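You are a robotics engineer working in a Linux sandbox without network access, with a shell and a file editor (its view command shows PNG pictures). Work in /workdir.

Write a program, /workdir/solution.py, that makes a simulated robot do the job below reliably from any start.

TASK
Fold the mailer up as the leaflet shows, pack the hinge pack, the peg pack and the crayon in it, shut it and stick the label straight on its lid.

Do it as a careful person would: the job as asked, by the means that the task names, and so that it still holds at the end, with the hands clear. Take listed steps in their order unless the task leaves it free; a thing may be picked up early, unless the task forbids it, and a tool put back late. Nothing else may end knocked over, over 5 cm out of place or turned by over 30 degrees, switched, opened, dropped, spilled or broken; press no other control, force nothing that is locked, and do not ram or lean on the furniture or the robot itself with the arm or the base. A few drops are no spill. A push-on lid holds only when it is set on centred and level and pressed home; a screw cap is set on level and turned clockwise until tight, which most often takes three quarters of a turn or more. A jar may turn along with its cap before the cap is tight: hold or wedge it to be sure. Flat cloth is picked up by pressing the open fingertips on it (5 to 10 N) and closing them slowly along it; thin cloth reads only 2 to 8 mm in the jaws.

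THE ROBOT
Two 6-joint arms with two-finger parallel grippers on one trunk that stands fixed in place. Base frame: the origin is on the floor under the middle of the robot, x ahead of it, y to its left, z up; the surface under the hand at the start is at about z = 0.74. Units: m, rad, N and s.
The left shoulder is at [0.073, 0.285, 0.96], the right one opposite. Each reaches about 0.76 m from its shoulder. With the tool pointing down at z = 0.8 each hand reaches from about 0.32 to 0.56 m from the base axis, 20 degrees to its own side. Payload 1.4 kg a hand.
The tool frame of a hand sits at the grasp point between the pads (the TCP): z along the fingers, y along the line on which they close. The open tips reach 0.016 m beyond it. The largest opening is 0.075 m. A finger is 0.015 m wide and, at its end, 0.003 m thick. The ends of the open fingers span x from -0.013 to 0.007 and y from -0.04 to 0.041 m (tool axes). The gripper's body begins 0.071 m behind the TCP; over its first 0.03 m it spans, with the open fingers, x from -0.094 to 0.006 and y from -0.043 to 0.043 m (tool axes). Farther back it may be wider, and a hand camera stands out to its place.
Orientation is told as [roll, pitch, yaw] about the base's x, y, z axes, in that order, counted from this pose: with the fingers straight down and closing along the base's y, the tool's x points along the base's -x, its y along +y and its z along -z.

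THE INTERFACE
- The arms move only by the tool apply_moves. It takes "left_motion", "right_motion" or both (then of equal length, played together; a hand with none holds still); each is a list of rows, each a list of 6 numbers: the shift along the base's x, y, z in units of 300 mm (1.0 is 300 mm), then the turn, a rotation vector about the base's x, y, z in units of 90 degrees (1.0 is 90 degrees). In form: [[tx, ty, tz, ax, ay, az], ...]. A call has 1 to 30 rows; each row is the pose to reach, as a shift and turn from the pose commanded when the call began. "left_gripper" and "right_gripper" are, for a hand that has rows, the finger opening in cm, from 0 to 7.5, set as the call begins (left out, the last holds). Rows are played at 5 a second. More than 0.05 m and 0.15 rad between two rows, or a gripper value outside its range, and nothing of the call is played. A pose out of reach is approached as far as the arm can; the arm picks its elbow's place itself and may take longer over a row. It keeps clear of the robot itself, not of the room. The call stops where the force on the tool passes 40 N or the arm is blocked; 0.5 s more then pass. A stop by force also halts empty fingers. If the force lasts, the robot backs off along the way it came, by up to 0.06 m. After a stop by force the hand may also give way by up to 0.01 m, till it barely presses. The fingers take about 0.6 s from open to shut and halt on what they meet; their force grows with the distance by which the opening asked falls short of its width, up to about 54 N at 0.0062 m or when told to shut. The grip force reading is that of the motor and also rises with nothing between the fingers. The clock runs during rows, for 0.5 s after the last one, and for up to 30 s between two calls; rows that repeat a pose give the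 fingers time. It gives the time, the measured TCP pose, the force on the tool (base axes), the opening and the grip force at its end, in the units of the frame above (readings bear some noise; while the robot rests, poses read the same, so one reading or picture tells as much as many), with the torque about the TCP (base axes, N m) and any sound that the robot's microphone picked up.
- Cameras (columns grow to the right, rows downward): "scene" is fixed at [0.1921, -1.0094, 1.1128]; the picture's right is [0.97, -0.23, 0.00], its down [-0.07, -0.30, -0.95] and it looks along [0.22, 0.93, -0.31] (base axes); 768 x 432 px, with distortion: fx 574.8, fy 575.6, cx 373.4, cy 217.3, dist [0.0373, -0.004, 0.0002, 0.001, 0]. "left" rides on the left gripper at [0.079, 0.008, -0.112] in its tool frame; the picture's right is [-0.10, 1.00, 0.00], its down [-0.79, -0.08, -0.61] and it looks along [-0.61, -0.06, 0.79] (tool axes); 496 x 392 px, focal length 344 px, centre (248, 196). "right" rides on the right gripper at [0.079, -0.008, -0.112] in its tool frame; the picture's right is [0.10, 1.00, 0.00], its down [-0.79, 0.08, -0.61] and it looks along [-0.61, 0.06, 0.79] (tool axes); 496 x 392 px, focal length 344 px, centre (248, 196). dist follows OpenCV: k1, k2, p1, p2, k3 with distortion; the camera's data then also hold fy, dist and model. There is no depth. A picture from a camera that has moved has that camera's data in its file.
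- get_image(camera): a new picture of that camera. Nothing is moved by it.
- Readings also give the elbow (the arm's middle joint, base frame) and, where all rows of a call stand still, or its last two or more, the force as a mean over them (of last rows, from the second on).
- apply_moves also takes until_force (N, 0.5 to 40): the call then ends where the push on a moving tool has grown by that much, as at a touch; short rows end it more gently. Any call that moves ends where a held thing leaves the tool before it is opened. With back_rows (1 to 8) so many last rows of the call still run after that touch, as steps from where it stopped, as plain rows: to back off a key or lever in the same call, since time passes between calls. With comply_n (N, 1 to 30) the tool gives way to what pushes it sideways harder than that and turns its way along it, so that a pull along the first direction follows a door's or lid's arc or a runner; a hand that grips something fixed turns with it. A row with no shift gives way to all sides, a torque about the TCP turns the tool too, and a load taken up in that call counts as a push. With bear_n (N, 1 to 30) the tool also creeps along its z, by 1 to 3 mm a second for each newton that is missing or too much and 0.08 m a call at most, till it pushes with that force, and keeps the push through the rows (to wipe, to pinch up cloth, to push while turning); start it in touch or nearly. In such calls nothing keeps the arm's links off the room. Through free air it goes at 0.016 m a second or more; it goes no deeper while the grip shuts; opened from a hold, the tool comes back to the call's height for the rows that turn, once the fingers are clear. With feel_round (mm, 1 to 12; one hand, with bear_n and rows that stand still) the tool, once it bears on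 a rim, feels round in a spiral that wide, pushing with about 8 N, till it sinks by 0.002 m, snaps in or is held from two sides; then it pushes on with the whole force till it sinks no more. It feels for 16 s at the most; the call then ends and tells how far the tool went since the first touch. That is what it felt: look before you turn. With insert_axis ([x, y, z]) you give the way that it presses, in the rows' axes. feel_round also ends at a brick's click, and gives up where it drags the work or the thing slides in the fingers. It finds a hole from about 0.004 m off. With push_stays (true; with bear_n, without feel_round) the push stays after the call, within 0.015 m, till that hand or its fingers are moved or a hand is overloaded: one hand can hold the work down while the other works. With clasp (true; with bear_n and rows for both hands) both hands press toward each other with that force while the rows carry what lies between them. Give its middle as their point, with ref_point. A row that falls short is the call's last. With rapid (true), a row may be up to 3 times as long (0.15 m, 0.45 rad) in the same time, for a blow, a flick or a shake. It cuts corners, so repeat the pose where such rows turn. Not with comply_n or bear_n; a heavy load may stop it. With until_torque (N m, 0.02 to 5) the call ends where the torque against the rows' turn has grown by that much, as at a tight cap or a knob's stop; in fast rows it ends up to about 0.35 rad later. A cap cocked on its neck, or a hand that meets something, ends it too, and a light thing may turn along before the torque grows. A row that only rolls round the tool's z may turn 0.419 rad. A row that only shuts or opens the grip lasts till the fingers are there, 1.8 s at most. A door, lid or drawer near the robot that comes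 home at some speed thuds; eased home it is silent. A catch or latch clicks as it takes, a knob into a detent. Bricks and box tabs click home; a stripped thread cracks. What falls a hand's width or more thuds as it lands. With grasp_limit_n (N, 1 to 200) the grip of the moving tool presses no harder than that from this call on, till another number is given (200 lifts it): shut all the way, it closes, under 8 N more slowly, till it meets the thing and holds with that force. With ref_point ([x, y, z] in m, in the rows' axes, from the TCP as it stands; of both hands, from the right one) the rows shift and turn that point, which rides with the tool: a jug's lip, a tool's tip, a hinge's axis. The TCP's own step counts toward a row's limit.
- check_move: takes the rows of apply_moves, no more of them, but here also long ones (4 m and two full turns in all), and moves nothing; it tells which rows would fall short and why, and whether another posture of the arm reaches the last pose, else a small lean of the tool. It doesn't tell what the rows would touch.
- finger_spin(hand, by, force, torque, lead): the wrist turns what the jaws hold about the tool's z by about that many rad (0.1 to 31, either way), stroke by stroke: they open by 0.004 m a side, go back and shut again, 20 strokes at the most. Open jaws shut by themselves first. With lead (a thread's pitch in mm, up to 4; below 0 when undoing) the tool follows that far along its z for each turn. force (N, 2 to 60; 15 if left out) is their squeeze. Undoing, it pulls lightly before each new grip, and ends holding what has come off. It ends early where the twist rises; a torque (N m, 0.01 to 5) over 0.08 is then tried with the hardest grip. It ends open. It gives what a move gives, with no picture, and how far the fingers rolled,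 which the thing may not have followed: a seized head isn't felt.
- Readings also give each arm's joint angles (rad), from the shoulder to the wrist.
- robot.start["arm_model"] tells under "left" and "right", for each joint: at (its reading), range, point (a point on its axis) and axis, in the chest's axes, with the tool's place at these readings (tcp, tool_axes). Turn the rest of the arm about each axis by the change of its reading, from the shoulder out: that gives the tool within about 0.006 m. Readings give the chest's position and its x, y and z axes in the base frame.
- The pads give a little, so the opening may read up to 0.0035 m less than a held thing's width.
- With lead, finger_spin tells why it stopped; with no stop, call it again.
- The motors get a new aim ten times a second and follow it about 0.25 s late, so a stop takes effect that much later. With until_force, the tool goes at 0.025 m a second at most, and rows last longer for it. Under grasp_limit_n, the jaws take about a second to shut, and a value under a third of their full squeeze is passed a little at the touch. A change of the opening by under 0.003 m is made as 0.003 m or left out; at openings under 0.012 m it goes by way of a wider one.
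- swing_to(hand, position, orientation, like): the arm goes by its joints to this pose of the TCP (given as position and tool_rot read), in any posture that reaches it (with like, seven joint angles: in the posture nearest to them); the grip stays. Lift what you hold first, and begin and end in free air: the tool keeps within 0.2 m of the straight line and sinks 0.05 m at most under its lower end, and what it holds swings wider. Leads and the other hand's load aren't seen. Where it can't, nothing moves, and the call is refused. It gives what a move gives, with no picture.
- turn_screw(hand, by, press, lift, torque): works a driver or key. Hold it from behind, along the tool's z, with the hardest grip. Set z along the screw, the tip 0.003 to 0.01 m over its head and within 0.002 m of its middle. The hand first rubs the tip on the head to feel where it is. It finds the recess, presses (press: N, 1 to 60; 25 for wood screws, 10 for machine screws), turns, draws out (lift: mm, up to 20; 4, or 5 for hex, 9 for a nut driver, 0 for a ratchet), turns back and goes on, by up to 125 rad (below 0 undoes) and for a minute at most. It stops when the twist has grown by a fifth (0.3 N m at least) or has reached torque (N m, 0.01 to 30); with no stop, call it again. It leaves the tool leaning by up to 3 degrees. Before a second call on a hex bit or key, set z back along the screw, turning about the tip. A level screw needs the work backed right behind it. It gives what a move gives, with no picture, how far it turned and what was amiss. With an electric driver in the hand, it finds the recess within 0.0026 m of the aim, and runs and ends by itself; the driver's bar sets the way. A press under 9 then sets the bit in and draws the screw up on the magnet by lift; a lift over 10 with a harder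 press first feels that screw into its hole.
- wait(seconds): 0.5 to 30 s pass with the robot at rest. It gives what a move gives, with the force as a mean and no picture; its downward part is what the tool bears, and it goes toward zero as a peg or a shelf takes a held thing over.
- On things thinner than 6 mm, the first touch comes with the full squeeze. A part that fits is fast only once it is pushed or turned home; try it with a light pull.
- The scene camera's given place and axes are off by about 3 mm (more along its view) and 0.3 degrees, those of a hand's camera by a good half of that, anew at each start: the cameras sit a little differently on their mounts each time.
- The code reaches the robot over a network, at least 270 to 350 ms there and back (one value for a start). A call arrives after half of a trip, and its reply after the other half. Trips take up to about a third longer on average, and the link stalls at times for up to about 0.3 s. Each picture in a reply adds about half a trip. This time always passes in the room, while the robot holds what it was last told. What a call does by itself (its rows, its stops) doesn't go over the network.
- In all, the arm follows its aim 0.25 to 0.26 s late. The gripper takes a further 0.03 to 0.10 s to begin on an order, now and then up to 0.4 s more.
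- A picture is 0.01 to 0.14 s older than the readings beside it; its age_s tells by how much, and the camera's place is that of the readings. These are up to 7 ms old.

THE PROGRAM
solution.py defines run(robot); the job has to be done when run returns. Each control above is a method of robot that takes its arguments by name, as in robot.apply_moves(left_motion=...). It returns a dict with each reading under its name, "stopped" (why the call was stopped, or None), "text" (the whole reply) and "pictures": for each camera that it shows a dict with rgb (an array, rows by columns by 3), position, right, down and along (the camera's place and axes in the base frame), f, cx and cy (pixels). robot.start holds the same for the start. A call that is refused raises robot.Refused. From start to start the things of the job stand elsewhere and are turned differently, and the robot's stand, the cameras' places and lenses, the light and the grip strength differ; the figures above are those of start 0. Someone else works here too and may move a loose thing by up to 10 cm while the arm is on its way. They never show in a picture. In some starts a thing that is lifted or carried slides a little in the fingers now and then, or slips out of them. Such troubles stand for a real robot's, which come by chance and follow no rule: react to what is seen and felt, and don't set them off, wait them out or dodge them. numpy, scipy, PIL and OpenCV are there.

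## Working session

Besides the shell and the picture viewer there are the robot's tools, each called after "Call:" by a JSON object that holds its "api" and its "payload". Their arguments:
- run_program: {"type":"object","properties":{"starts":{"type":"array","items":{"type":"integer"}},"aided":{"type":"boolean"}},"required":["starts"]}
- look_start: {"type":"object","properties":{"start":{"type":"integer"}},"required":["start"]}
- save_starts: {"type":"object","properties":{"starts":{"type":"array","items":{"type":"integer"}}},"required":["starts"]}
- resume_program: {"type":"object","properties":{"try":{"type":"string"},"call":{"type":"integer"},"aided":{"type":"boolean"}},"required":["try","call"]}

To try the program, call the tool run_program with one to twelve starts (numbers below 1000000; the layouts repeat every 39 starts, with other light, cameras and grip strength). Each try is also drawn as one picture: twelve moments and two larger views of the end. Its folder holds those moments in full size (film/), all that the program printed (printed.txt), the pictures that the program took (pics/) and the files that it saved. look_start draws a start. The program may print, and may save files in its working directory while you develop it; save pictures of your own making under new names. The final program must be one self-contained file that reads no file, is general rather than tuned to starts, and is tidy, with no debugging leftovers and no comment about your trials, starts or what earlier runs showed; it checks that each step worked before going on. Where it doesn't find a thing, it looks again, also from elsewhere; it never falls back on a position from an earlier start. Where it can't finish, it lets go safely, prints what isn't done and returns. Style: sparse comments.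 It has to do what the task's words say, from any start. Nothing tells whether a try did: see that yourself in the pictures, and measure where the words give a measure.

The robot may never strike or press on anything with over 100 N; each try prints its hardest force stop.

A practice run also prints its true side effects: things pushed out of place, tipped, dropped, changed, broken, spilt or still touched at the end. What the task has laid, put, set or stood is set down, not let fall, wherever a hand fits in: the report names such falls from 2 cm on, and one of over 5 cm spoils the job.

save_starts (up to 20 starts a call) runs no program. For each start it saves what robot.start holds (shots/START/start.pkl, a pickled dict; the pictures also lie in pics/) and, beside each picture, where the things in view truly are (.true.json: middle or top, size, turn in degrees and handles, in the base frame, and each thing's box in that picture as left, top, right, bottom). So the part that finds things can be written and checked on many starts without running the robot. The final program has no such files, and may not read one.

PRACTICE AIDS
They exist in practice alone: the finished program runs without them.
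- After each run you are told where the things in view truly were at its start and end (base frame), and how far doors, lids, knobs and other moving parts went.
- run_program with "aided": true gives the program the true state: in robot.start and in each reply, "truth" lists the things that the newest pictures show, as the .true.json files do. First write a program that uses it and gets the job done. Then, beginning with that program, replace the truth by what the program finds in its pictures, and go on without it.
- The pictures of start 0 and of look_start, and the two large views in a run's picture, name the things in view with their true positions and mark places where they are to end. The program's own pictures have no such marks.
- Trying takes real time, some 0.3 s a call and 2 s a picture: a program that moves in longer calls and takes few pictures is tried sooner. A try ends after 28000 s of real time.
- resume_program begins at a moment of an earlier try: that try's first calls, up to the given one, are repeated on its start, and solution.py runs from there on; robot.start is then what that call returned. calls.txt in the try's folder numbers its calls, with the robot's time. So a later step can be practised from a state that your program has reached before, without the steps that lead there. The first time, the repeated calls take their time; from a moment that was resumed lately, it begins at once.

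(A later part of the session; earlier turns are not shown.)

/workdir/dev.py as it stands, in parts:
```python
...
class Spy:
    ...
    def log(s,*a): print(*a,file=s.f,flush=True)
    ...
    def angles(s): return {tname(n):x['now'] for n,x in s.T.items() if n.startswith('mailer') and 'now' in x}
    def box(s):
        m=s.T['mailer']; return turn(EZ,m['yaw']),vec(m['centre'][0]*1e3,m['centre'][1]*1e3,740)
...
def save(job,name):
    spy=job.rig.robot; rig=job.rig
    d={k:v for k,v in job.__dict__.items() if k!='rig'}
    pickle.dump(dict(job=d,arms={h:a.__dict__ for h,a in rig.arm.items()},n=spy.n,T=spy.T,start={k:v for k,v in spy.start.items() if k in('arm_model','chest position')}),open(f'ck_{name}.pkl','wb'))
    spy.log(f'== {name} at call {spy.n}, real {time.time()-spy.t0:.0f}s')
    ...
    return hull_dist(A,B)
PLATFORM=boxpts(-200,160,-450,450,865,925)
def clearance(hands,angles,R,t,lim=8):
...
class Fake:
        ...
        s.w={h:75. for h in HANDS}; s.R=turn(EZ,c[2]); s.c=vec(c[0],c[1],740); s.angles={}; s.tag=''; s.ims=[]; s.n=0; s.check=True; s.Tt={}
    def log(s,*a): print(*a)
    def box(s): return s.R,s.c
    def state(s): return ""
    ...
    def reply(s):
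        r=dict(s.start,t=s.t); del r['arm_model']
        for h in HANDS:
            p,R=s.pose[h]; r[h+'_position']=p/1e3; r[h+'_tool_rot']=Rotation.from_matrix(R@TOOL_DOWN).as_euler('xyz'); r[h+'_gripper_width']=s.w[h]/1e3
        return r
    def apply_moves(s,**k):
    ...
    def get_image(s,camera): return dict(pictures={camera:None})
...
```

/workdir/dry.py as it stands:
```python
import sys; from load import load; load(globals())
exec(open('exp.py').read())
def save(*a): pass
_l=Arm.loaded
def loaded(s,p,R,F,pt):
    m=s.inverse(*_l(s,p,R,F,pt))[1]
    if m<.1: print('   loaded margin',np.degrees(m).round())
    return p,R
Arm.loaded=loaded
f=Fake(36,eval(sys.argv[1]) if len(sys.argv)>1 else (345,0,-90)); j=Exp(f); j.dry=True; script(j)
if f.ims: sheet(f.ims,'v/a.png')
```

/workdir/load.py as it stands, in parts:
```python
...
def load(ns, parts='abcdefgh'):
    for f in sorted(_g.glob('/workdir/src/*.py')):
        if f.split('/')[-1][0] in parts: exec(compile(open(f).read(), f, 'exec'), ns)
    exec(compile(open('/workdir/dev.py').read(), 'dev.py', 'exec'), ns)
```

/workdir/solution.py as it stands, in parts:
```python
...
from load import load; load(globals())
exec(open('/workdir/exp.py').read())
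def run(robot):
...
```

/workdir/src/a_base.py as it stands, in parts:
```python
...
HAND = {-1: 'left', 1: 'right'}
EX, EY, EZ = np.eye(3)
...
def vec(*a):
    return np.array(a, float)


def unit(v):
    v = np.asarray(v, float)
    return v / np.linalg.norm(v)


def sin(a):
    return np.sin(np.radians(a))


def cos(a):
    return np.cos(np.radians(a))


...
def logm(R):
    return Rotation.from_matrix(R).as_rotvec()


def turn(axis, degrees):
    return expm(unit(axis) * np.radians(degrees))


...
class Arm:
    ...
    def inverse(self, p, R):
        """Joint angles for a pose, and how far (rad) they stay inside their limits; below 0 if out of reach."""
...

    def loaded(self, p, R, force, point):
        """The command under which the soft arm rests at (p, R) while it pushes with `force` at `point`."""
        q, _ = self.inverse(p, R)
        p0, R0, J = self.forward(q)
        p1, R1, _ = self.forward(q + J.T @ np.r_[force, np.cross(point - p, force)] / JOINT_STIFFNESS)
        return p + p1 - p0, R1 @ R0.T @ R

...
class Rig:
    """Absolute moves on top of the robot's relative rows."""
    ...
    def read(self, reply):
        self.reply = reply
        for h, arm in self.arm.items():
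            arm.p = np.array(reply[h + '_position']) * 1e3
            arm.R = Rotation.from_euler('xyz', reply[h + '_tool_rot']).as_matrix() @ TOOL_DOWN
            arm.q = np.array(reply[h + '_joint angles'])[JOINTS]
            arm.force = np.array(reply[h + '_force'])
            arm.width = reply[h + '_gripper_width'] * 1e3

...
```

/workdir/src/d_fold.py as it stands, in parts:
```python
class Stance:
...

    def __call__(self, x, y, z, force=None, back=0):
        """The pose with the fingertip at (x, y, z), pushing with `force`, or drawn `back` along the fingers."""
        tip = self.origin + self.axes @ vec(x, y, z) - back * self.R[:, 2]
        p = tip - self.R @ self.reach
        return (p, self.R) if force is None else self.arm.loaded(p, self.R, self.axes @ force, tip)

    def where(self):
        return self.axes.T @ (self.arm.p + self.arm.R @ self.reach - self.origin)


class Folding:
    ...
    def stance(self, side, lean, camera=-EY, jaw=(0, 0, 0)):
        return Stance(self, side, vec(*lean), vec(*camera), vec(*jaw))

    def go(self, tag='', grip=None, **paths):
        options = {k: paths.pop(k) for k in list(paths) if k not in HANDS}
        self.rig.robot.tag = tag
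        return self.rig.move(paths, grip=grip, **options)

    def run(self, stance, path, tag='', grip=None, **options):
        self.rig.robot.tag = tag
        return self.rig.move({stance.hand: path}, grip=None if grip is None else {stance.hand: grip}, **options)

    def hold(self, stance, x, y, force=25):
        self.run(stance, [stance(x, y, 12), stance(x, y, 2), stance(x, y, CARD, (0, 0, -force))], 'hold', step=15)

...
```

View /workdir/v/a.png

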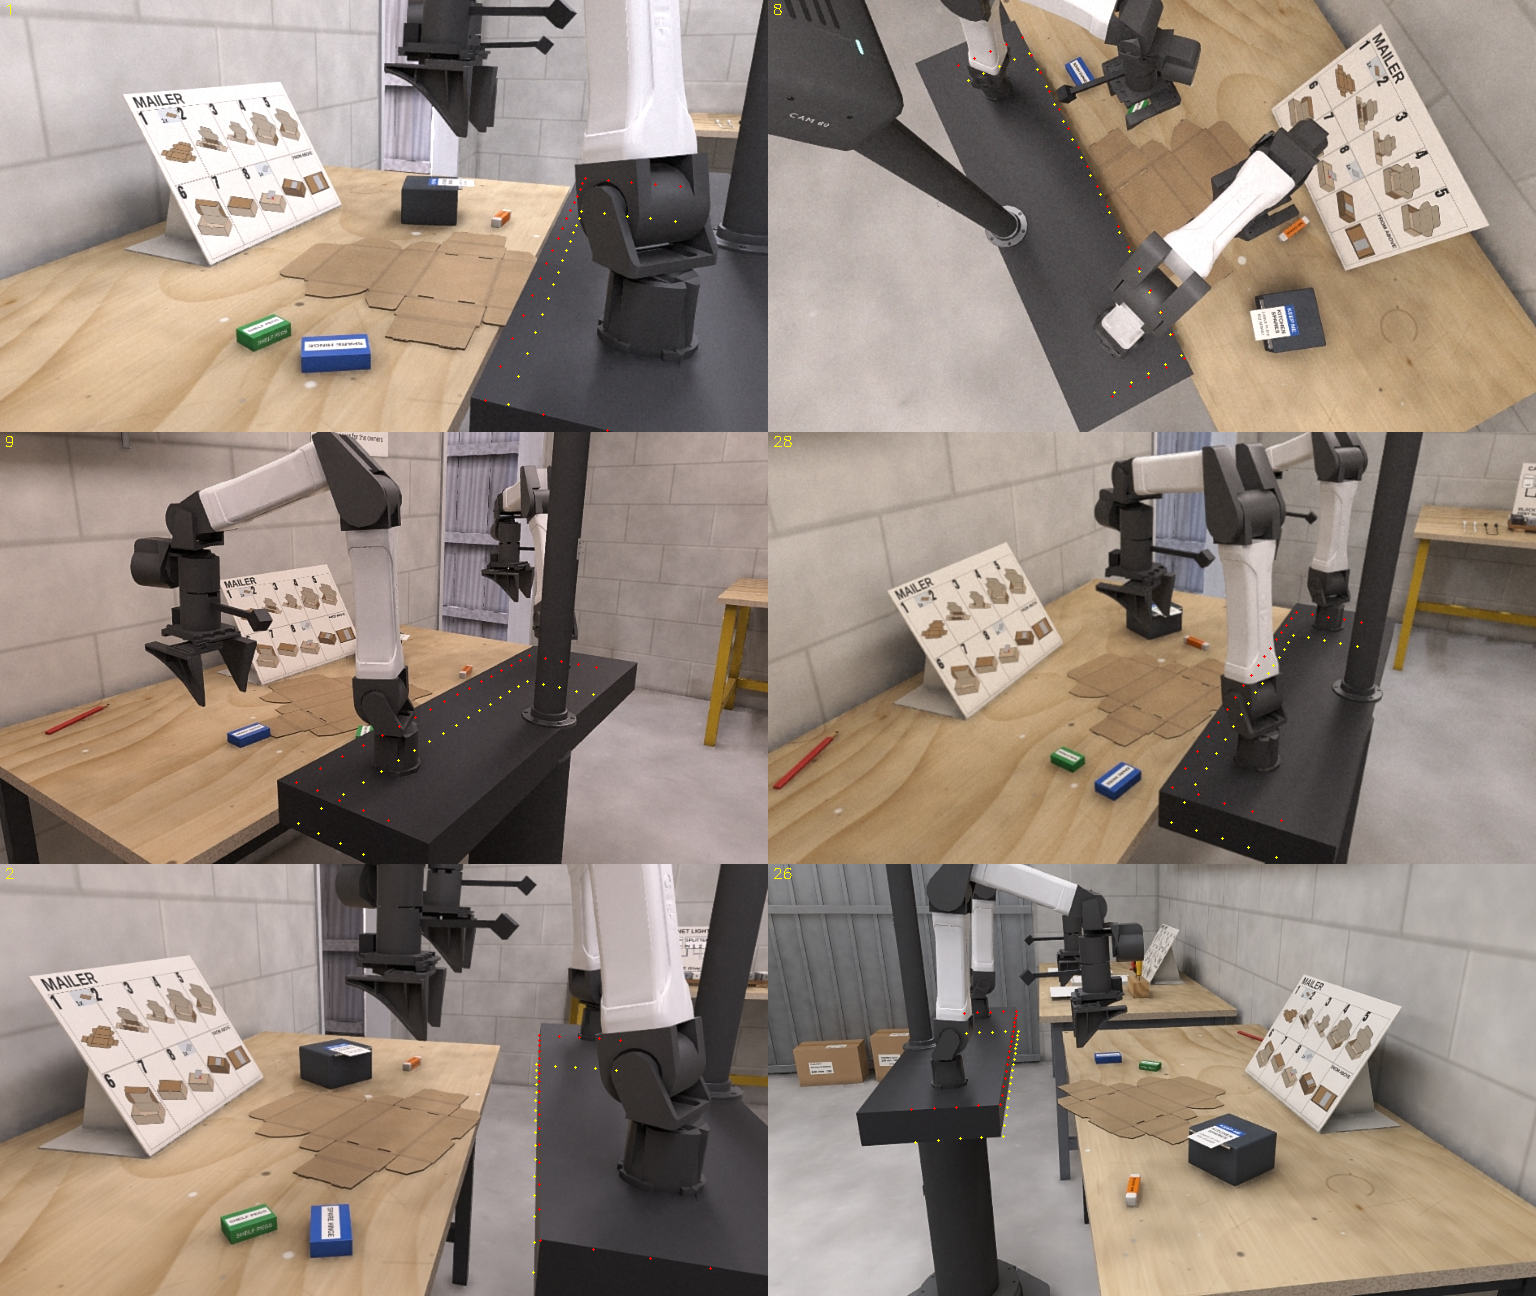

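```bash
cd /workdir && sed -i 's/PLATFORM=boxpts(-200,160,-450,450,865,925)/PLATFORM=boxpts(-200,163,-450,450,770,858)/' dev.py
python - <<'EOF'
s=open('/workdir/src/a_base.py').read()
s=s.replace("            arm.width = reply","            arm.torque = np.array(reply[h + '_wrist_torque']) * 1e3\n            arm.width = reply")
open('/workdir/src/a_base.py','w').write(s)
s=open('/workdir/src/d_fold.py').read()
head=s[:s.index('    def hold(self')]
body='''    def park(self, side):
        S = self.stance(side, (.15, -.1, 1))
        x, y, z = S.where()
        return {S.hand: [S(max(x, 150), y, max(z, 110)), S(215, -20, 130)]}

    def thumb(self, side, crease, out, length, camera, angle, pitch=0.):
        """Starts a flat flap: one tip holds the card down behind the crease, the other pad presses on the flap's
        edge, and the hand rolls over the first."""
        opening = min(75, length + 20)
        seat = crease - out * (opening - length) / 2 + CARD * EZ
        up = unit(EZ + pitch * np.cross(out, EZ))

        def at(a, width=opening):
            return self.stance(side, up * cos(a) - out * sin(a), camera, -out * width / 2)

        level, S = -2., at(-2)
        self.run(S, [S(*seat + 70 * EZ)], 'over', grip=opening, grasp_limit_n=200)
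        self.run(S, [S(*seat + 10 * EZ), S(*seat)], 'land', step=20)
        for _ in range(5):
            S = at(level)
            self.run(S, S(*seat, -28 * EZ, 20 * out), 'level', step=10, rest=1)
            centre = S.arm.torque @ np.cross(S.axes @ out, EZ) / -S.arm.force[2]
            self.rig.robot.log('   level', level, centre)
            if 5 < centre < 30:
                break
            level += np.clip((17 - centre) / 5, -3.5, 3.5)
        self.run(S, S.arm.aim, 'squeeze', grip=length - 8, grasp_limit_n=11, rest=4)
        width = S.arm.width
        path = [at(level + a, width)(*seat, -28 * EZ) for a in np.linspace(4, angle, 8)]
        self.run(S, path, 'roll', spin=3, rest=4)
        caught = S.arm.width > length - 6
        S = at(level + angle, width)
        self.run(S, [S(*seat + EZ), S(*seat + 25 * EZ), at(0)(*seat + 45 * EZ + 10 * out)], 'off', grip=opening,
                 grasp_limit_n=200, step=20)
        return caught

    def hold_base(self, side, x=38, y=25, force=28):
        S = self.stance(side, (.5, 0, 1))
        self.run(S, S(x, y, 80), 'over', grip=0)
        self.run(S, [S(x, y, 12), S(x, y, 2), S(x, y, CARD, -force * EZ)], 'hold', step=20)
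        return S

    def lift_off(self, S, rise=80):
        x, y, z = S.where()
        return [S(x, y, z + 3), S(x, y, z + rise)]

    def flip(self, side, crease, out, length, camera, lean, opening, angle, moment, slant=0.):
        """Gets a pad under the edge of a started flap and pushes the flap over to `angle`."""
        def at(a):
            return self.stance(side, unit(EZ + slant * np.cross(out, EZ)) * cos(a) + out * sin(a), camera,
                               out * opening / 2)

        def point(u, z):
            return crease + u * out + z * EZ

        S = at(lean)
        self.run(S, S(*point(length + 10, 50)), 'over', grip=opening)
        self.run(S, [S(*point(length + 10, 12)), S(*point(length + 10, -5))], 'land', step=20, rest=1)
        floor = S.where()[2]
        force = moment / length
        path = [S(*point(length + 8, floor + 2)), S(*point(length - 4, floor + 2), -out * (force + 2))]
        for a in (25, 40, 55):
            path.append(S(*point(length * cos(a) - 3, floor + length * sin(a) - 11),
                          -out * (force + 1.5) + EZ * force * cos(a) / 2))
        r = length - 10
        for a in np.linspace(75, angle, 6):
            normal = EZ * cos(a) - out * sin(a)
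            S = at(np.interp(a, (75, 130), (lean, 12)))
            path.append(S(*point(r * cos(a), floor + 1.5 + r * sin(a)) - 1.5 * normal, normal * moment / r))
        self.run(S, path, 'fold', step=9, rest=4)
        self.run(S, [S(*point(-15, length)), S(*point(12, length + 18))], 'off', step=20)

    def front_ear(self, side):
        def at(forward):
            return self.stance(side, (.5, forward, 1), EX)

        S = at(-.05)
        self.run(S, [S(135, -80, 90), S(135, -80, 14)], 'ear', grip=0, step=30)
        path = []
        for a in (0, 25, 50, 75, 100, 125, 145, 160):
            S, normal = at(np.interp(a, (50, 130), (-.05, .3))), vec(-sin(a), cos(a), 0)
            path.append(S(*vec(EAR_X + 38 * cos(a), -BASE_Y + 38 * sin(a), 14) - 5 * normal, 2.4 * normal))
        self.run(S, path, 'fold', step=10, rest=4)
        self.run(S, [S(75, -10, 16), S(108, -5, 25), S(115, -5, 85)], 'off', step=20)
'''
head=head.replace('''    def __call__(self, x, y, z, force=None, back=0):
        """The pose with the fingertip at (x, y, z), pushing with `force`, or drawn `back` along the fingers."""
        tip = self.origin + self.axes @ vec(x, y, z) - back * self.R[:, 2]
        p = tip - self.R @ self.reach
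        return (p, self.R) if force is None else self.arm.loaded(p, self.R, self.axes @ force, tip)
''','''    def __call__(self, x, y, z, force=None, offset=(0, 0, 0)):
        """The pose with the fingertip at (x, y, z), pushing with `force` at `offset` from there."""
        tip = self.origin + self.axes @ vec(x, y, z)
        p = tip - self.R @ self.reach
        if force is None:
            return p, self.R
        return self.arm.loaded(p, self.R, self.axes @ force, tip + self.axes @ offset)
''')
open('/workdir/src/d_fold.py','w').write(head+body)
EOF
cat > exp.py <<'EOF'
class Exp(Folding):
    def sync(s,*cams):
        for c in cams: s.rig.robot.get_image(camera=c)
        s.R,s.t=s.rig.robot.box()
def script(j):
    j.sync()
    j.go('park',**j.park(-1),**j.park(1))
    j.thumb(-1,vec(EAR_X,78,0),EX,EAR,-EY,36,.15); j.go('park',**j.park(-1)); j.sync()
    j.thumb(1,vec(EAR_X,78,0),EX,EAR,-EY,36,.15); j.sync()
    j.thumb(1,vec(45,-BASE_Y,0),-EY,WALL,EX,32,-.1); j.sync()
    save(j,'thumbs')
    H=j.hold_base(-1)
    j.flip(1,vec(50,-BASE_Y,0),-EY,WALL,EX,14,50,156,330,-.4); j.sync('scene'); j.angles['front']=88
    j.front_ear(1); j.sync('scene'); j.angles['front ear',1]=88
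    j.flip(1,vec(EAR_X,78,0),EX,EAR,-EY,22,40,160,90,.15); j.sync('scene'); j.angles['back ear',1]=88
    j.run(H,j.lift_off(H)); j.go('park',**j.park(-1))
    H=j.hold_base(1)
    j.front_ear(-1); j.sync('scene'); j.angles['front ear',-1]=88
    j.flip(-1,vec(EAR_X,78,0),EX,EAR,-EY,22,40,160,90,.15); j.sync('scene'); j.angles['back ear',-1]=88
    save(j,'ears')
_m=Rig.move
def move(s,*a,**k):
    if not _m(s,*a,**k): raise SystemExit('fell short')
    return True
Rig.move=move
EOF
python - <<'EOF'
s=open('/workdir/dry.py').read()
s=s.replace("j=Exp(f); j.dry=True;","j=Exp(f); j.dry=True; f.angles=j.angles;")
open('/workdir/dry.py','w').write(s)
s=open('/workdir/dev.py').read()
s=s.replace("r[h+'_gripper_width']=s.w[h]/1e3\n","r[h+'_gripper_width']=s.w[h]/1e3; r[h+'_force']=[0,0,28]\n")
s=s.replace("    def log(s,*a): print(*a)\n","    def log(s,*a): pass\n")
open('/workdir/dev.py','w').write(s)
EOF
python dry.py "(401,-25,-102)" | grep -v level| cut -c1-200
```

```text
1 park t2 l:21 r:16 
2 over t4 l:25 
3 land t5 l:29 
9 squeeze t13 l:24 
   loaded margin -57.0
   loaded margin -57.0
   loaded margin -57.0
   loaded margin -57.0
   loaded margin -57.0
   loaded margin -57.0
   loaded margin -57.0
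   loaded margin -57.0
10 roll t18 l:-57 
11 off t21 l:-57 l.fin-/table=1
12 park t23 l:14 
13 over t25 r:42 
14 land t26 r:46 
20 squeeze t35 r:39 
   loaded margin -57.0
   loaded margin -57.0
   loaded margin -57.0
   loaded margin -57.0
21 roll t40 r:-57 
22 off t42 r:-57 r.fin+/table=1
23 over t46 r:46 
24 land t47 r:51 
30 squeeze t56 r:46 
31 roll t61 r:-9 
32 off t63 r:-11 r.fin-/table=5
33 over t65 l:31 l.cam/r.wrist=16
34 hold t67 l:35 
35 over t69 r:41 
36 land t70 r:38 
37 fold t76 r:39 
38 off t78 r:52 
39 ear t80 r:29 
40 fold t85 r:30 r.fin-/feR=-1 r.tip-/feR=-1 r.tip+/feR=-1 r.fin+/feR=-1
41 off t88 r:38 
42 over t91 r:41 
43 land t92 r:64 
44 fold t98 r:54 
45 off t100 r:49 
46  t101 l:32 
47 park t103 l:29 
48 over t105 r:51 
49 hold t107 r:59 r.fin-/beR=7 r.body/beR=5
50 ear t111 l:34 r.fin-/beR=7 r.body/beR=6
51 fold t116 l:31 l.fin+/feL=-1 r.fin-/beR=7 r.body/beR=6 l.tip+/feL=-1 l.tip-/feL=-1 l.fin-/feL=-1
52 off t118 l:13 r.fin-/beR=7 r.body/beR=6
53 over t121 l:14 r.fin-/beR=7 r.body/beR=6
54 land t123 l:39 r.fin-/beR=7 r.body/beR=6
55 fold t128 l:34 r.fin-/beR=7 r.body/beR=6
56 off t130 l:29 r.fin-/beR=7 r.body/beR=6
```

```bash
cd /workdir && python - <<'EOF'
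s=open('/workdir/src/a_base.py').read()
s=s.replace('''    def loaded(self''','''    def slack(self, *poses):
        """Least room (degrees) left to the joints at these poses, with a little reach to spare."""
        spare = [(p + 12 * unit(p - self.points[1]), R) for p, R in poses]
        return np.degrees(min(self.inverse(p, R)[1] for p, R in spare))

    def loaded(self''')
open('/workdir/src/a_base.py','w').write(s)
s=open('/workdir/src/d_fold.py').read()
s=s.replace('''    def thumb(self, side, crease, out, length, camera, angle, pitch=0.):''','''    def easiest(self, side, choices, poses):
        """The first choice whose poses the arm reaches with ease, else the one that it reaches best."""
        return max(choices, key=lambda c: min(self.rig.arm[HAND[side]].slack(*poses(c)), 10))

    def drag(self, spots, centre, yaw):
        """Slides the card with a fingertip of each hand on it."""
        R0, t0, R1, t1 = self.R, self.t, turn(EZ, yaw), vec(*centre, self.t[2])
        spin = np.degrees(logm(R1 @ R0.T)[2])
        n = int(max(abs(spin) / 6, np.linalg.norm(t1 - t0) / 15)) + 1
        tracks, stances = {}, {}
        for side, spot in spots.items():
            tracks[side] = [t0 + (t1 - t0) * k / n + turn(EZ, spin * k / n) @ R0 @ spot for k in range(n + 1)]
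        self.R, self.t = turn(EZ, -90), t0 * EZ
        for side in spots:
            tracks[side] = [self.R.T @ (p - self.t) * vec(side, 1, 1) for p in tracks[side]]
            pitch = self.easiest(side, (0, -.2, -.4, -.6, -.9), lambda c: [
                self.stance(side, (.3, c, 1))(*p, -5 * EZ) for p in tracks[side]])
            stances[side] = self.stance(side, (.3, pitch, 1))

        def both(path, tag, **options):
            self.go(tag, **{S.hand: path(S, tracks[side]) for side, S in stances.items()}, **options)

        both(lambda S, track: [S(*track[0] + 60 * EZ)], 'over', grip={'left': 0, 'right': 0})
        both(lambda S, track: [S(*track[0] + 12 * EZ), S(*track[0] + CARD * EZ, -6 * EZ)], 'press', step=20)
        start = {S: S.where() for S in stances.values()}
        both(lambda S, track: [S(*p + CARD * EZ, -6 * EZ) for p in track], 'drag', rest=1)
        lag = {S: (tracks[side][-1] - tracks[side][0] - S.where() + start[S]) * vec(1, 1, 0) for side, S in stances.items()}
        both(lambda S, track: [S(*track[-1] + CARD * EZ + lag[S], -6 * EZ)], 'drag', step=10, rest=1)
        both(lambda S, track: self.lift_off(S, 60), 'off', step=20)
        self.R, self.t = R1, t1

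    def thumb(self, side, crease, out, length, camera, angle, slants):''')
s=s.replace('''        up = unit(EZ + pitch * np.cross(out, EZ))

        def at(a, width=opening):
            return self.stance(side, up * cos(a) - out * sin(a), camera, -out * width / 2)

''','''
        def rolled(slant, a, width=opening):
            up = unit(EZ + slant * np.cross(out, EZ))
            return self.stance(side, up * cos(a) - out * sin(a), camera, -out * width / 2)

        slant = self.easiest(side, slants, lambda c: [rolled(c, a)(*seat, -28 * EZ) for a in (0, angle)] +
                             [rolled(c, angle)(*seat + 20 * EZ)])
        self.rig.robot.log('   slant', slant)

        def at(*a):
            return rolled(slant, *a)

''')
s=s.replace("S(*seat + 25 * EZ), at(0)","S(*seat + 15 * EZ), at(0)")
open('/workdir/src/d_fold.py','w').write(s)
s=open('/workdir/exp.py').read()
s=s.replace("    j.go('park',**j.park(-1),**j.park(1))\n","    j.drag({-1:vec(-125,0,0),1:vec(125,0,0)},(CX,0),-90)\n    if hasattr(j,'dry'): j.rig.robot.R,j.rig.robot.c=j.R,j.t\n    j.go('park',**j.park(-1),**j.park(1)); j.sync()\n")
s=s.replace("36,.15)","34,(.1,.25,.4,.55,.7))").replace("32,-.1)","32,(-.1,-.25,-.4,-.55))")
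s="CX=float(os.environ.get('CX',385))\n"+s
open('/workdir/exp.py','w').write(s)
s=open('/workdir/dev.py').read()
s=s.replace("    def log(s,*a): pass\n","    def log(s,*a):\n        if 'level' not in a[0]: print(*a)\n")
open('/workdir/dev.py','w').write(s)
EOF
for c in 400 310; do CX=$c python dry.py "(401,-25,-102)" | grep -v level| cut -c1-170 | awk '{printf "%s | ", $0} END {print ""}'; done
```

```text
1 over t2 l:22 r:19  | 2 press t4 l:45 r:52  | 3 drag t5 l:51 r:56  | 4 drag t7 l:56 r:56  | 5 off t8 l:46 r:46  | 6 park t10 l:38 r:38  |    loaded margin -57.0 |    slant 0.4 | 7 over t12 l:44  | 8 land t13 l:61  | 14 squeeze t21 l:56  |    loaded margin -57.0 |    loaded margin -57.0 |    loaded margin -57.0 | 15 roll t26 l:-57  | 16 off t29 l:-57 l.fin-/table=0 | 17 park t31 l:29  |    loaded margin -57.0 |    slant 0.4 | 18 over t33 r:44  | 19 land t34 r:61  | 25 squeeze t42 r:56  |    loaded margin -57.0 |    loaded margin -57.0 |    loaded margin -57.0 | 26 roll t48 r:-57  | 27 off t50 r:-57 r.fin+/table=1 |    slant -0.25 | 28 over t53 r:54  | 29 land t55 r:58  | 35 squeeze t63 r:50  |    loaded margin -57.0 | 36 roll t68 r:-57  | 37 off t71 r:-57 r.fin-/table=4 | 38 over t72 l:39  | 39 hold t75 l:49  | 40 over t76 r:42  | 41 land t78 r:39  | 42 fold t84 r:39  | 43 off t86 r:56  | 44 ear t88 r:38  | 45 fold t93 r:40 r.fin-/feR=-1 r.tip-/feR=-1 r.tip+/feR=-1 r.fin+/feR=-1 | 46 off t95 r:27  | 47 over t98 r:29  | 48 land t100 r:53  | 49 fold t105 r:46  | 50 off t107 r:41  | 51  t109 l:45  | 52 park t111 l:37  | 53 over t112 r:42  | 54 hold t114 r:49 r.fin-/beR=7 r.body/beR=5 | 55 ear t118 l:38 r.fin-/beR=7 r.body/beR=6 | 56 fold t123 l:40 l.fin+/feL=-1 r.fin-/beR=7 r.body/beR=6 l.tip+/feL=-1 l.tip-/feL=-1 l.fin-/feL=-1 | 57 off t125 l:27 r.fin-/beR=7 r.body/beR=6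 | 58 over t128 l:29 r.fin-/beR=7 r.body/beR=6 | 59 land t130 l:53 r.fin-/beR=7 r.body/beR=6 | 60 fold t136 l:46 r.fin-/beR=7 r.body/beR=6 | 61 off t138 l:41 r.fin-/beR=7 r.body/beR=6 | 
1 over t2 l:22 r:19  | 2 press t4 l:45 r:52  | 3 drag t6 l:51 r:50  | 4 drag t7 l:51 r:50  | 5 off t9 l:51 r:51  | 6 park t11 l:42 r:42  |    slant 0.1 | 7 over t12 l:44  | 8 land t14 l:48  | 14 squeeze t22 l:43  |    loaded margin -57.0 | 15 roll t27 l:-57  | 16 off t30 l:-57 l.fin-/table=2 | 17 park t32 l:41  |    slant 0.1 | 18 over t33 r:44  | 19 land t35 r:48  | 25 squeeze t43 r:44  |    loaded margin -57.0 | 26 roll t48 r:-57  | 27 off t51 r:-57 r.fin+/table=3 |    slant -0.1 | 28 over t54 r:49 r.fin+/platform=20 | 29 land t56 r:52 r.fin+/platform=18 r.body/platform=17 | 35 squeeze t64 r:53  | 36 roll t69 r:6  | 37 off t71 r:4 r.fin-/table=5 r.tip+/platform=11 r.fin+/platform=11 r.body/platform=12 | 38 over t73 l:45 r.tip+/platform=11 r.fin+/platform=11 r.body/platform=12 l.cam/r.wrist=16 | 39 hold t75 l:61 r.tip+/platform=11 r.fin+/platform=11 r.body/platform=12 | 40 over t77 r:30 r.tip+/platform=12 r.fin+/platform=0 r.body/platform=0 r.cam/platform=13 | 41 land t78 r:27 r.tip+/platform=12 r.fin+/platform=0 r.body/platform=0 r.motor/platform=0 r.cam/platform=0 r.boom/platform=12 | 42 fold t84 r:27 r.tip+/platform=16 r.fin+/platform=0 r.body/platform=0 r.motor/platform=0 r.boom/platform=14 r.cam/platform=2 | 43 off t86 r:40  | 44 ear t88 r:19 r.body/platform=19 | 45 fold t93 r:20 r.fin-/feR=-1 r.tip-/feR=-1 r.tip+/feR=-1 r.fin+/feR=-1 | 46 off t96 r:40  | 47 over t99 r:42  | 48 land t100 r:59  | 49 fold t106 r:59  | 50 off t108 r:54  | 51  t109 l:59  | 52 park t111 l:42  | 53 over t113 r:55  | 54 hold t115 r:61 r.fin-/beR=7 r.body/beR=5 | 55 ear t119 l:19 r.fin-/beR=7 r.body/beR=6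 l.body/platform=19 | 56 fold t124 l:20 l.fin+/feL=-1 r.fin-/beR=7 r.body/beR=6 l.tip+/feL=-1 l.tip-/feL=-1 l.fin-/feL=-1 | 57 off t126 l:40 r.fin-/beR=7 r.body/beR=6 | 58 over t129 l:42 r.fin-/beR=7 r.body/beR=6 | 59 land t131 l:59 r.fin-/beR=7 r.body/beR=6 | 60 fold t136 l:59 r.fin-/beR=7 r.body/beR=6 | 61 off t138 l:54 r.fin-/beR=7 r.body/beR=6 | 
```

```bash
cd /workdir && sed -i "s/            if 5 < centre < 30:/            if 5 < centre < 30 or hasattr(self, 'dry'):/" src/d_fold.py && cat > dr <<'EOF'
#!/bin/bash
# dr CX : compact dry run, only lines with a problem
CX=$1 python dry.py "${2:-(401,-25,-102)}" | awk '/=|:-|:[0-9] |margin|slant|Error|Trace|File/' | cut -c1-${W:-170}
EOF
chmod +x dr; for c in 410 320; do echo CX $c; ./dr $c; done
```

```text
CX 410
   loaded margin -57.0
   loaded margin -57.0
   slant 0.4
   loaded margin -57.0
   loaded margin -57.0
   slant 0.55
19 off t39 r:29 r.fin+/table=6
   slant -0.4
33 fold t76 r:42 r.fin-/feR=-1 r.tip-/feR=-1 r.tip+/feR=-1 r.fin+/feR=-1
42 hold t97 r:47 r.fin-/beR=7 r.body/beR=5
43 ear t101 l:40 r.fin-/beR=7 r.body/beR=6
44 fold t106 l:42 l.fin+/feL=-1 r.fin-/beR=7 r.body/beR=6 l.tip+/feL=-1 l.tip-/feL=-1 l.fin-/feL=-1
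45 off t109 l:25 r.fin-/beR=7 r.body/beR=6
46 over t112 l:27 r.fin-/beR=7 r.body/beR=6
47 land t113 l:51 r.fin-/beR=7 r.body/beR=6
48 fold t119 l:44 r.fin-/beR=7 r.body/beR=6
49 off t121 l:39 r.fin-/beR=7 r.body/beR=6
CX 320
   slant 0.25
   slant 0.25
   slant -0.1
26 over t56 l:45 l.cam/r.wrist=16
28 over t60 r:31 r.fin+/platform=0 r.body/platform=0
29 land t61 r:28 r.fin+/platform=0 r.body/platform=0 r.motor/platform=0 r.cam/platform=10
30 fold t67 r:28 r.fin+/platform=0 r.body/platform=0 r.motor/platform=1 r.cam/platform=12
33 fold t76 r:22 r.fin-/feR=-1 r.tip-/feR=-1 r.tip+/feR=-1 r.fin+/feR=-1
42 hold t98 r:61 r.fin-/beR=7 r.body/beR=5
43 ear t102 l:21 r.fin-/beR=7 r.body/beR=6
44 fold t107 l:22 l.fin+/feL=-1 r.fin-/beR=7 r.body/beR=6 l.tip+/feL=-1 l.tip-/feL=-1 l.fin-/feL=-1
45 off t109 l:39 r.fin-/beR=7 r.body/beR=6
46 over t112 l:41 r.fin-/beR=7 r.body/beR=6
47 land t114 l:62 r.fin-/beR=7 r.body/beR=6
48 fold t119 l:59 r.fin-/beR=7 r.body/beR=6
49 off t121 l:53 r.fin-/beR=7 r.body/beR=6
```

```bash
cd /workdir && sed -i "s/def hold_base(self, side, x=38, y=25/def hold_base(self, side, x=28, y=15/" src/d_fold.py && ./dr 385 | head -20
```

```text
   loaded margin -57.0
   slant 0.4
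   loaded margin -57.0
   slant 0.4
   slant -0.25
33 fold t76 r:36 r.fin-/feR=-1 r.tip-/feR=-1 r.tip+/feR=-1 r.fin+/feR=-1
42 hold t97 r:53 r.body/beR=0
43 ear t101 l:35 r.body/beR=1
44 fold t106 l:36 l.fin+/feL=-1 r.body/beR=1 l.tip+/feL=-1 l.tip-/feL=-1 l.fin-/feL=-1
45 off t109 l:29 r.body/beR=1
46 over t112 l:32 r.body/beR=1
47 land t113 l:56 r.body/beR=1
48 fold t119 l:49 r.body/beR=1
49 off t121 l:44 r.body/beR=1
```

Call:
{"api": "run_program", "payload": {"starts": [25], "aided": true}}

```text
start 25: the program ran to its end; ended at 165 s after 63 calls; force stops 0; side effects: sp box is still touched; picture: runs/021_start25/film.png
truly, at the start (base frame, m): mailer middle [0.401, -0.025, 0.741], turned -102.0 degrees; hinge pack middle [0.4, 0.317, 0.75], turned -66.0 degrees; mailer inside top [0.405, -0.026, 0.743], turned -102.0 degrees; peg pack middle [0.509, 0.283, 0.749], turned 38.0 degrees; crayon middle [0.332, -0.349, 0.749], turned -53.0 degrees; label middle [0.552, -0.335, 0.815], turned -100.0 degrees; mailer right wall top middle [0.368, -0.182, 0.741], turned to 0.0 degrees (shut 90.0, open 0.0); mailer right inner wall middle [0.361, -0.213, 0.741], turned to 0.0 degrees (shut 90.0, open 0.0); mailer left front ear middle [0.346, 0.108, 0.741], turned to -0.0 degrees (shut 90.0, open 0.0); mailer right outer wall middle [0.375, -0.15, 0.741], turned to -0.0 degrees (shut 90.0, open 0.0); mailer right back ear middle [0.456, -0.158, 0.741], turned to 0.0 degrees (shut 90.0, open 0.0); mailer right front ear middle [0.297, -0.124, 0.741], turned to -0.0 degrees (shut 90.0, open 0.0); mailer left outer wall middle [0.428, 0.099, 0.741], turned to -0.0 degrees (shut 90.0, open 0.0); mailer left wall top middle [0.435,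 0.131, 0.741], turned to 0.0 degrees (shut 90.0, open 0.0); mailer front wall middle [0.32, -0.008, 0.741], turned to 0.0 degrees (shut 90.0, open 0.0); mailer left inner wall middle [0.441, 0.162, 0.741], turned to 0.0 degrees (shut 90.0, open 0.0)
truly, at the end (base frame, m): mailer middle [0.389, -0.006, 0.741], turned -95.0 degrees; hinge pack middle [0.4, 0.317, 0.75], turned -66.0 degrees; mailer inside top [0.393, -0.007, 0.743], turned -95.0 degrees; peg pack middle [0.509, 0.283, 0.749], turned 38.0 degrees; crayon middle [0.332, -0.349, 0.749], turned -53.0 degrees; label middle [0.552, -0.335, 0.815], turned -100.0 degrees; mailer left back ear middle [0.479, 0.082, 0.765], turned to 86.6 degrees (shut 90.0, open 0.0); mailer back wall middle [0.472, -0.014, 0.741], turned to 0.0 degrees (shut 90.0, open 0.0); mailer right back ear middle [0.462, -0.109, 0.765], turned to 87.7 degrees (shut 90.0, open 0.0); mailer right outer wall middle [0.378, -0.133, 0.742], turned to 0.0 degrees (shut 90.0, open 0.0); mailer front wall middle [0.307, 0.001, 0.743], turned to 2.2 degrees (shut 90.0, open 0.0); mailer left outer wall middle [0.401, 0.121, 0.742], turned to 0.0 degrees (shut 90.0, open 0.0); mailer left lid wing middle [0.563, 0.087, 0.742], turned to 0.1 degrees (shut 90.0, open 0.0); mailer right wall top middle [0.375, -0.165, 0.742], turned to 0.1 degrees (shut 90.0, open 0.0); mailer right front ear middle [0.297, -0.117, 0.743], turned to 0.0 degrees (shut 90.0, open 0.0); mailer left wall top middle [0.404, 0.153, 0.742], turned to 0.1 degrees (shut 90.0, open 0.0)
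truly, parts that move: mailer right wall top turns from 90 (shut) to 0 (open) degrees: 0 at the start, 0 to 0.1 on the way, 0.1 at the end; mailer right inner wall turns from 90 (shut) to 0 (open) degrees: 0 at the start, 0 to 0 on the way, -0 at the end; mailer left front ear turns from 90 (shut) to 0 (open) degrees: -0 at the start, -0 to -0 on the way, 0 at the end; mailer right outer wall turns from 90 (shut) to 0 (open) degrees: -0 at the start, -0 to -0 on the way, 0 at the end; mailer right back ear turns from 90 (shut) to 0 (open) degrees: 0 at the start, 0 to 163.6 on the way, 87.7 at the end; mailer right front ear turns from 90 (shut) to 0 (open) degrees: -0 at the start, -0 to -0 on the way, 0 at the end; mailer left outer wall turns from 90 (shut) to 0 (open) degrees: -0 at the start, -0 to 0.1 on the way, 0 at the end; mailer left wall top turns from 90 (shut) to 0 (open) degrees: 0 at the start, 0 to 0.1 on the way, 0.1 at the end
```

```bash
cd /workdir && ./lg 021 1 190
```

```text
/workdir/runs/021_start25
1 over t2 L(-99,424,61) d(-1,-3,1) F(-1,-4,0) g0 R(147,376,63) d(-0,1,3) F(0,-1,1) g0  M401,-25,-102 
2 press t4 L(-100,424,3) d(5,6,17) F(0,1,5) g0 R(150,372,4) d(-4,4,13) F(-1,-0,7) g0  M401,-25,-102 
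3 drag t6 L(-117,403,2) d(16,26,12) F(2,2,3) g0 R(139,374,4) d(6,-3,15) F(2,-1,8) g0  M396,-15,-99 
4 drag t7 L(-130,380,2) d(14,23,11) F(1,1,3) g0 R(129,378,4) d(7,-7,16) F(3,-2,7) g0  M390,-5,-95 
5 off t9 L(-128,378,59) d(2,-2,-3) F(-1,0,0) g0 R(130,377,60) d(1,-1,-4) F(-0,-0,-2) g0  M390,-5,-95 
6 park t11 L(-215,-18,128) d(0,2,-2) F(-0,1,-0) g0 R(215,-18,128) d(-0,2,-2) F(0,1,-1) g0  M390,-5,-95 
   slant 0.4
7 over t13 L(-120,76,73) d(-1,-2,2) F(-1,-3,-0) g69  M390,-5,-95 
8 land t15 L(-119,79,5) d(0,1,4) F(0,0,1) g69  M390,-5,-95 
9 level t18 L(-126,64,-10) d(38,93,72) F(-1,-4,29) g69  M390,-5,-95 
   level -2.0 22.52452731825204
10 squeeze t25 L(-125,65,-11) d(39,94,71) F(-2,-3,29) g60  M390,-3,-94 
11 roll t29 L(-121,70,14) d(-4,50,95) F(2,0,25) g46  M390,-4,-94 beL=41
12 off t33 L(-129,77,46) d(-0,-1,-2) F(1,2,-0) g69  M390,-7,-95 beL=18
13 park t35 L(-215,-20,129) d(-0,-0,-1) F(1,2,1) g69  M390,-7,-95 beL=18
   slant 0.4
14 over t36 R(120,77,73) d(1,-1,1) F(-0,1,-0) g69  M390,-7,-95 beL?=18
15 land t38 R(118,79,5) d(-1,1,3) F(-1,0,0) g69  M390,-7,-95 beL?=18
16 level t42 R(127,66,-9) d(-48,84,62) F(3,-3,29) g69  M390,-7,-95 beL?=18
   level -2.0 34.1332685013886
17 level t43 R(128,66,-9) d(-50,88,65) F(-3,-3,33) g69  M390,-7,-95 beL?=18
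   level -5.42665370027772 -22.821849117471942
18 level t44 R(127,65,-9) d(-48,83,62) F(4,-3,28) g69  M390,-7,-95 beL?=18
   level -1.9266537002777202 36.050836442483366
19 level t46 R(129,66,-9) d(-50,89,65) F(-4,-4,32) g69  M390,-7,-95 beL?=18
   level -5.42665370027772 -24.75017883457753
20 level t47 R(128,65,-9) d(-48,83,63) F(4,-3,30) g69  M390,-7,-95 beL?=18
   level -1.9266537002777202 34.86675499460389
21 squeeze t54 R(126,65,-9) d(-50,83,62) F(3,-3,30) g58  M390,-8,-95 beL?=18
22 roll t58 R(123,73,15) d(-1,45,86) F(-1,-1,27) g47  M390,-8,-95 beR=39 beL?=18
23 off t61 R(131,78,46) d(1,0,-2) F(-2,2,-1) g69  M390,-6,-95 beR=17 beL?=18
   slant -0.1
24 over t64 R(47,-81,70) d(2,2,-1) F(0,-0,0) g75  M390,-6,-95 beR?=17 beL?=18
25 land t66 R(46,-81,4) d(1,2,2) F(1,-0,0) g75  M390,-6,-95 beR?=17 beL?=18
26 level t69 R(51,-86,-2) d(-37,42,46) F(-0,4,29) g74  M390,-6,-95 beR?=17 beL?=18
   level -2.0 -33.29182413730311
27 level t70 R(49,-84,-1) d(-35,39,46) F(0,-0,28) g74  M390,-6,-95 beR?=17 beL?=18
   level 1.5 -0.8301949827152068
28 level t71 R(49,-82,1) d(-31,35,46) F(0,-4,27) g74  M390,-6,-95 beR?=17 beL?=18
   level 5.0 40.4749881607339
29 level t72 R(51,-84,-1) d(-33,39,46) F(-1,3,26) g74  M390,-6,-95 beR?=17 beL?=18
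   level 1.5 -19.938037934615103
30 level t74 R(49,-82,1) d(-31,35,46) F(-1,-4,26) g74  M390,-6,-95 beR?=17 beL?=18
   level 5.0 41.37232235451549
31 squeeze t80 R(49,-79,1) d(-31,38,46) F(1,-3,26) g67  M390,-6,-95 beR?=17 beL?=18
32 roll t84 R(45,-67,21) d(-8,-1,79) F(-1,1,27) g51  M389,-6,-95 beR=17 F=2 beL?=18
33 off t87 R(45,-92,46) d(0,0,-2) F(-3,2,0) g75  M389,-6,-95 beR?=17 F=2 beL?=18
== thumbs at call 33, real 178s
34 over t89 L(-30,14,82) d(-2,-1,2) F(1,3,-0) g0  M389,-6,-95 beR?=17 F=2 beL=18
35 hold t92 L(-33,9,-5) d(50,50,79) F(-2,0,29) g0  M389,-6,-95 beR?=17 F=2 beL=18
36 over t93 R(50,-97,56) d(-0,1,-1) F(-2,2,-1) g50  M389,-6,-95 beR?=17 F=2 beL=18
37 land t95 R(49,-97,5) d(-1,0,3) F(4,-2,9) g50  M389,-6,-95 beR?=17 F=2 beL=18
38 fold t102 R(61,15,16) d(-0,-0,2) F(0,-0,-0) g50  M389,-6,-95 beR=17 F=2 beL=18
39  t104 R(61,15,16) d(-0,-0,2) F(0,-1,0) g50  M389,-6,-95 beR=17 F=2 beL=18
40 off t105 R(48,-39,79) d(-2,2,-2) F(0,0,-1) g50  M389,-6,-95 beR?=17 F=2 beL=18
41 img scene M389,-6,-95 beR?=17 F=2 beL=18
42 ear t108 R(134,-80,15) d(-1,-0,1) F(-0,-0,1) g0  M389,-6,-95 beR?=17 F=2 beL=18
43 fold t114 R(61,-49,14) d(0,1,0) F(-2,3,-1) g0  M389,-6,-95 beR=17 F=2 beL=18
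44 off t116 R(113,-7,82) d(-2,-2,-3) F(0,1,-0) g0  M389,-6,-95 beR=17 F=2 beL=18
45 img scene M389,-6,-95 beR=17 F=2 beL=18
46 over t120 R(134,78,62) d(-2,-0,4) F(-0,-1,0) g40  M389,-6,-95 beR=17 F=2 beL=18
47 land t122 R(134,79,8) d(-1,1,5) F(-0,-1,5) g40  M389,-6,-95 beR=17 F=2 beL=18
48 fold t128 R(38,77,19) d(-1,3,4) F(1,-0,0) g40  M389,-6,-95 beR=164 F=2 beL=18
49 off t130 R(86,79,69) d(-1,1,-2) F(-1,2,0) g40  M389,-6,-95 beR=88 F=2 beL=18
50 img scene M389,-6,-95 beR=88 F=2 beL=18
51  t132 L(-32,11,76) d(-0,1,-2) F(0,1,-0) g0  M389,-6,-95 beR=88 F=2 beL=18
52 park t134 L(-216,-17,129) d(-1,3,-1) F(0,1,1) g0  M389,-6,-95 beR=88 F?=2 beL?=18
53 over t136 R(29,16,77) d(1,1,-3) F(-2,2,0) g0  M389,-6,-95 beR=88 F=2 beL?=18
54 hold t139 R(35,11,-4) d(-60,51,75) F(4,1,26) g0  M389,-6,-95 beR=88 F=2 beL?=18
55 ear t143 L(-135,-79,16) d(-0,1,2) F(1,-0,1) g0  M389,-6,-95 beR=88 F=2 beL?=18
56 fold t148 L(-62,-54,11) d(-3,-2,-2) F(1,-1,0) g0  M389,-6,-95 beR=88 F=2 beL?=18
57 off t151 L(-113,-8,82) d(2,-3,-3) F(1,3,-1) g0  M389,-6,-95 beR=88 F=2 beL=18
58 img scene M389,-6,-95 beR=88 F=2 beL=18
59 over t154 L(-134,76,60) d(1,-2,2) F(-0,-0,1) g40  M389,-6,-95 beR=88 F=2 beL=18
60 land t156 L(-135,80,8) d(1,2,5) F(-0,-1,2) g40  M389,-6,-95 beR=88 F=2 beL=18
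61 fold t162 L(-38,75,20) d(-1,2,7) F(-0,0,1) g40  M389,-6,-95 beR=88 F=2 beL=161
62 off t164 L(-88,79,69) d(-0,1,-2) F(1,1,-0) g40  M389,-6,-95 beR=88 F=2 beL=87
63 img scene M389,-6,-95 beR=88 F=2 beL=87
== ears at call 63, real 354s
```

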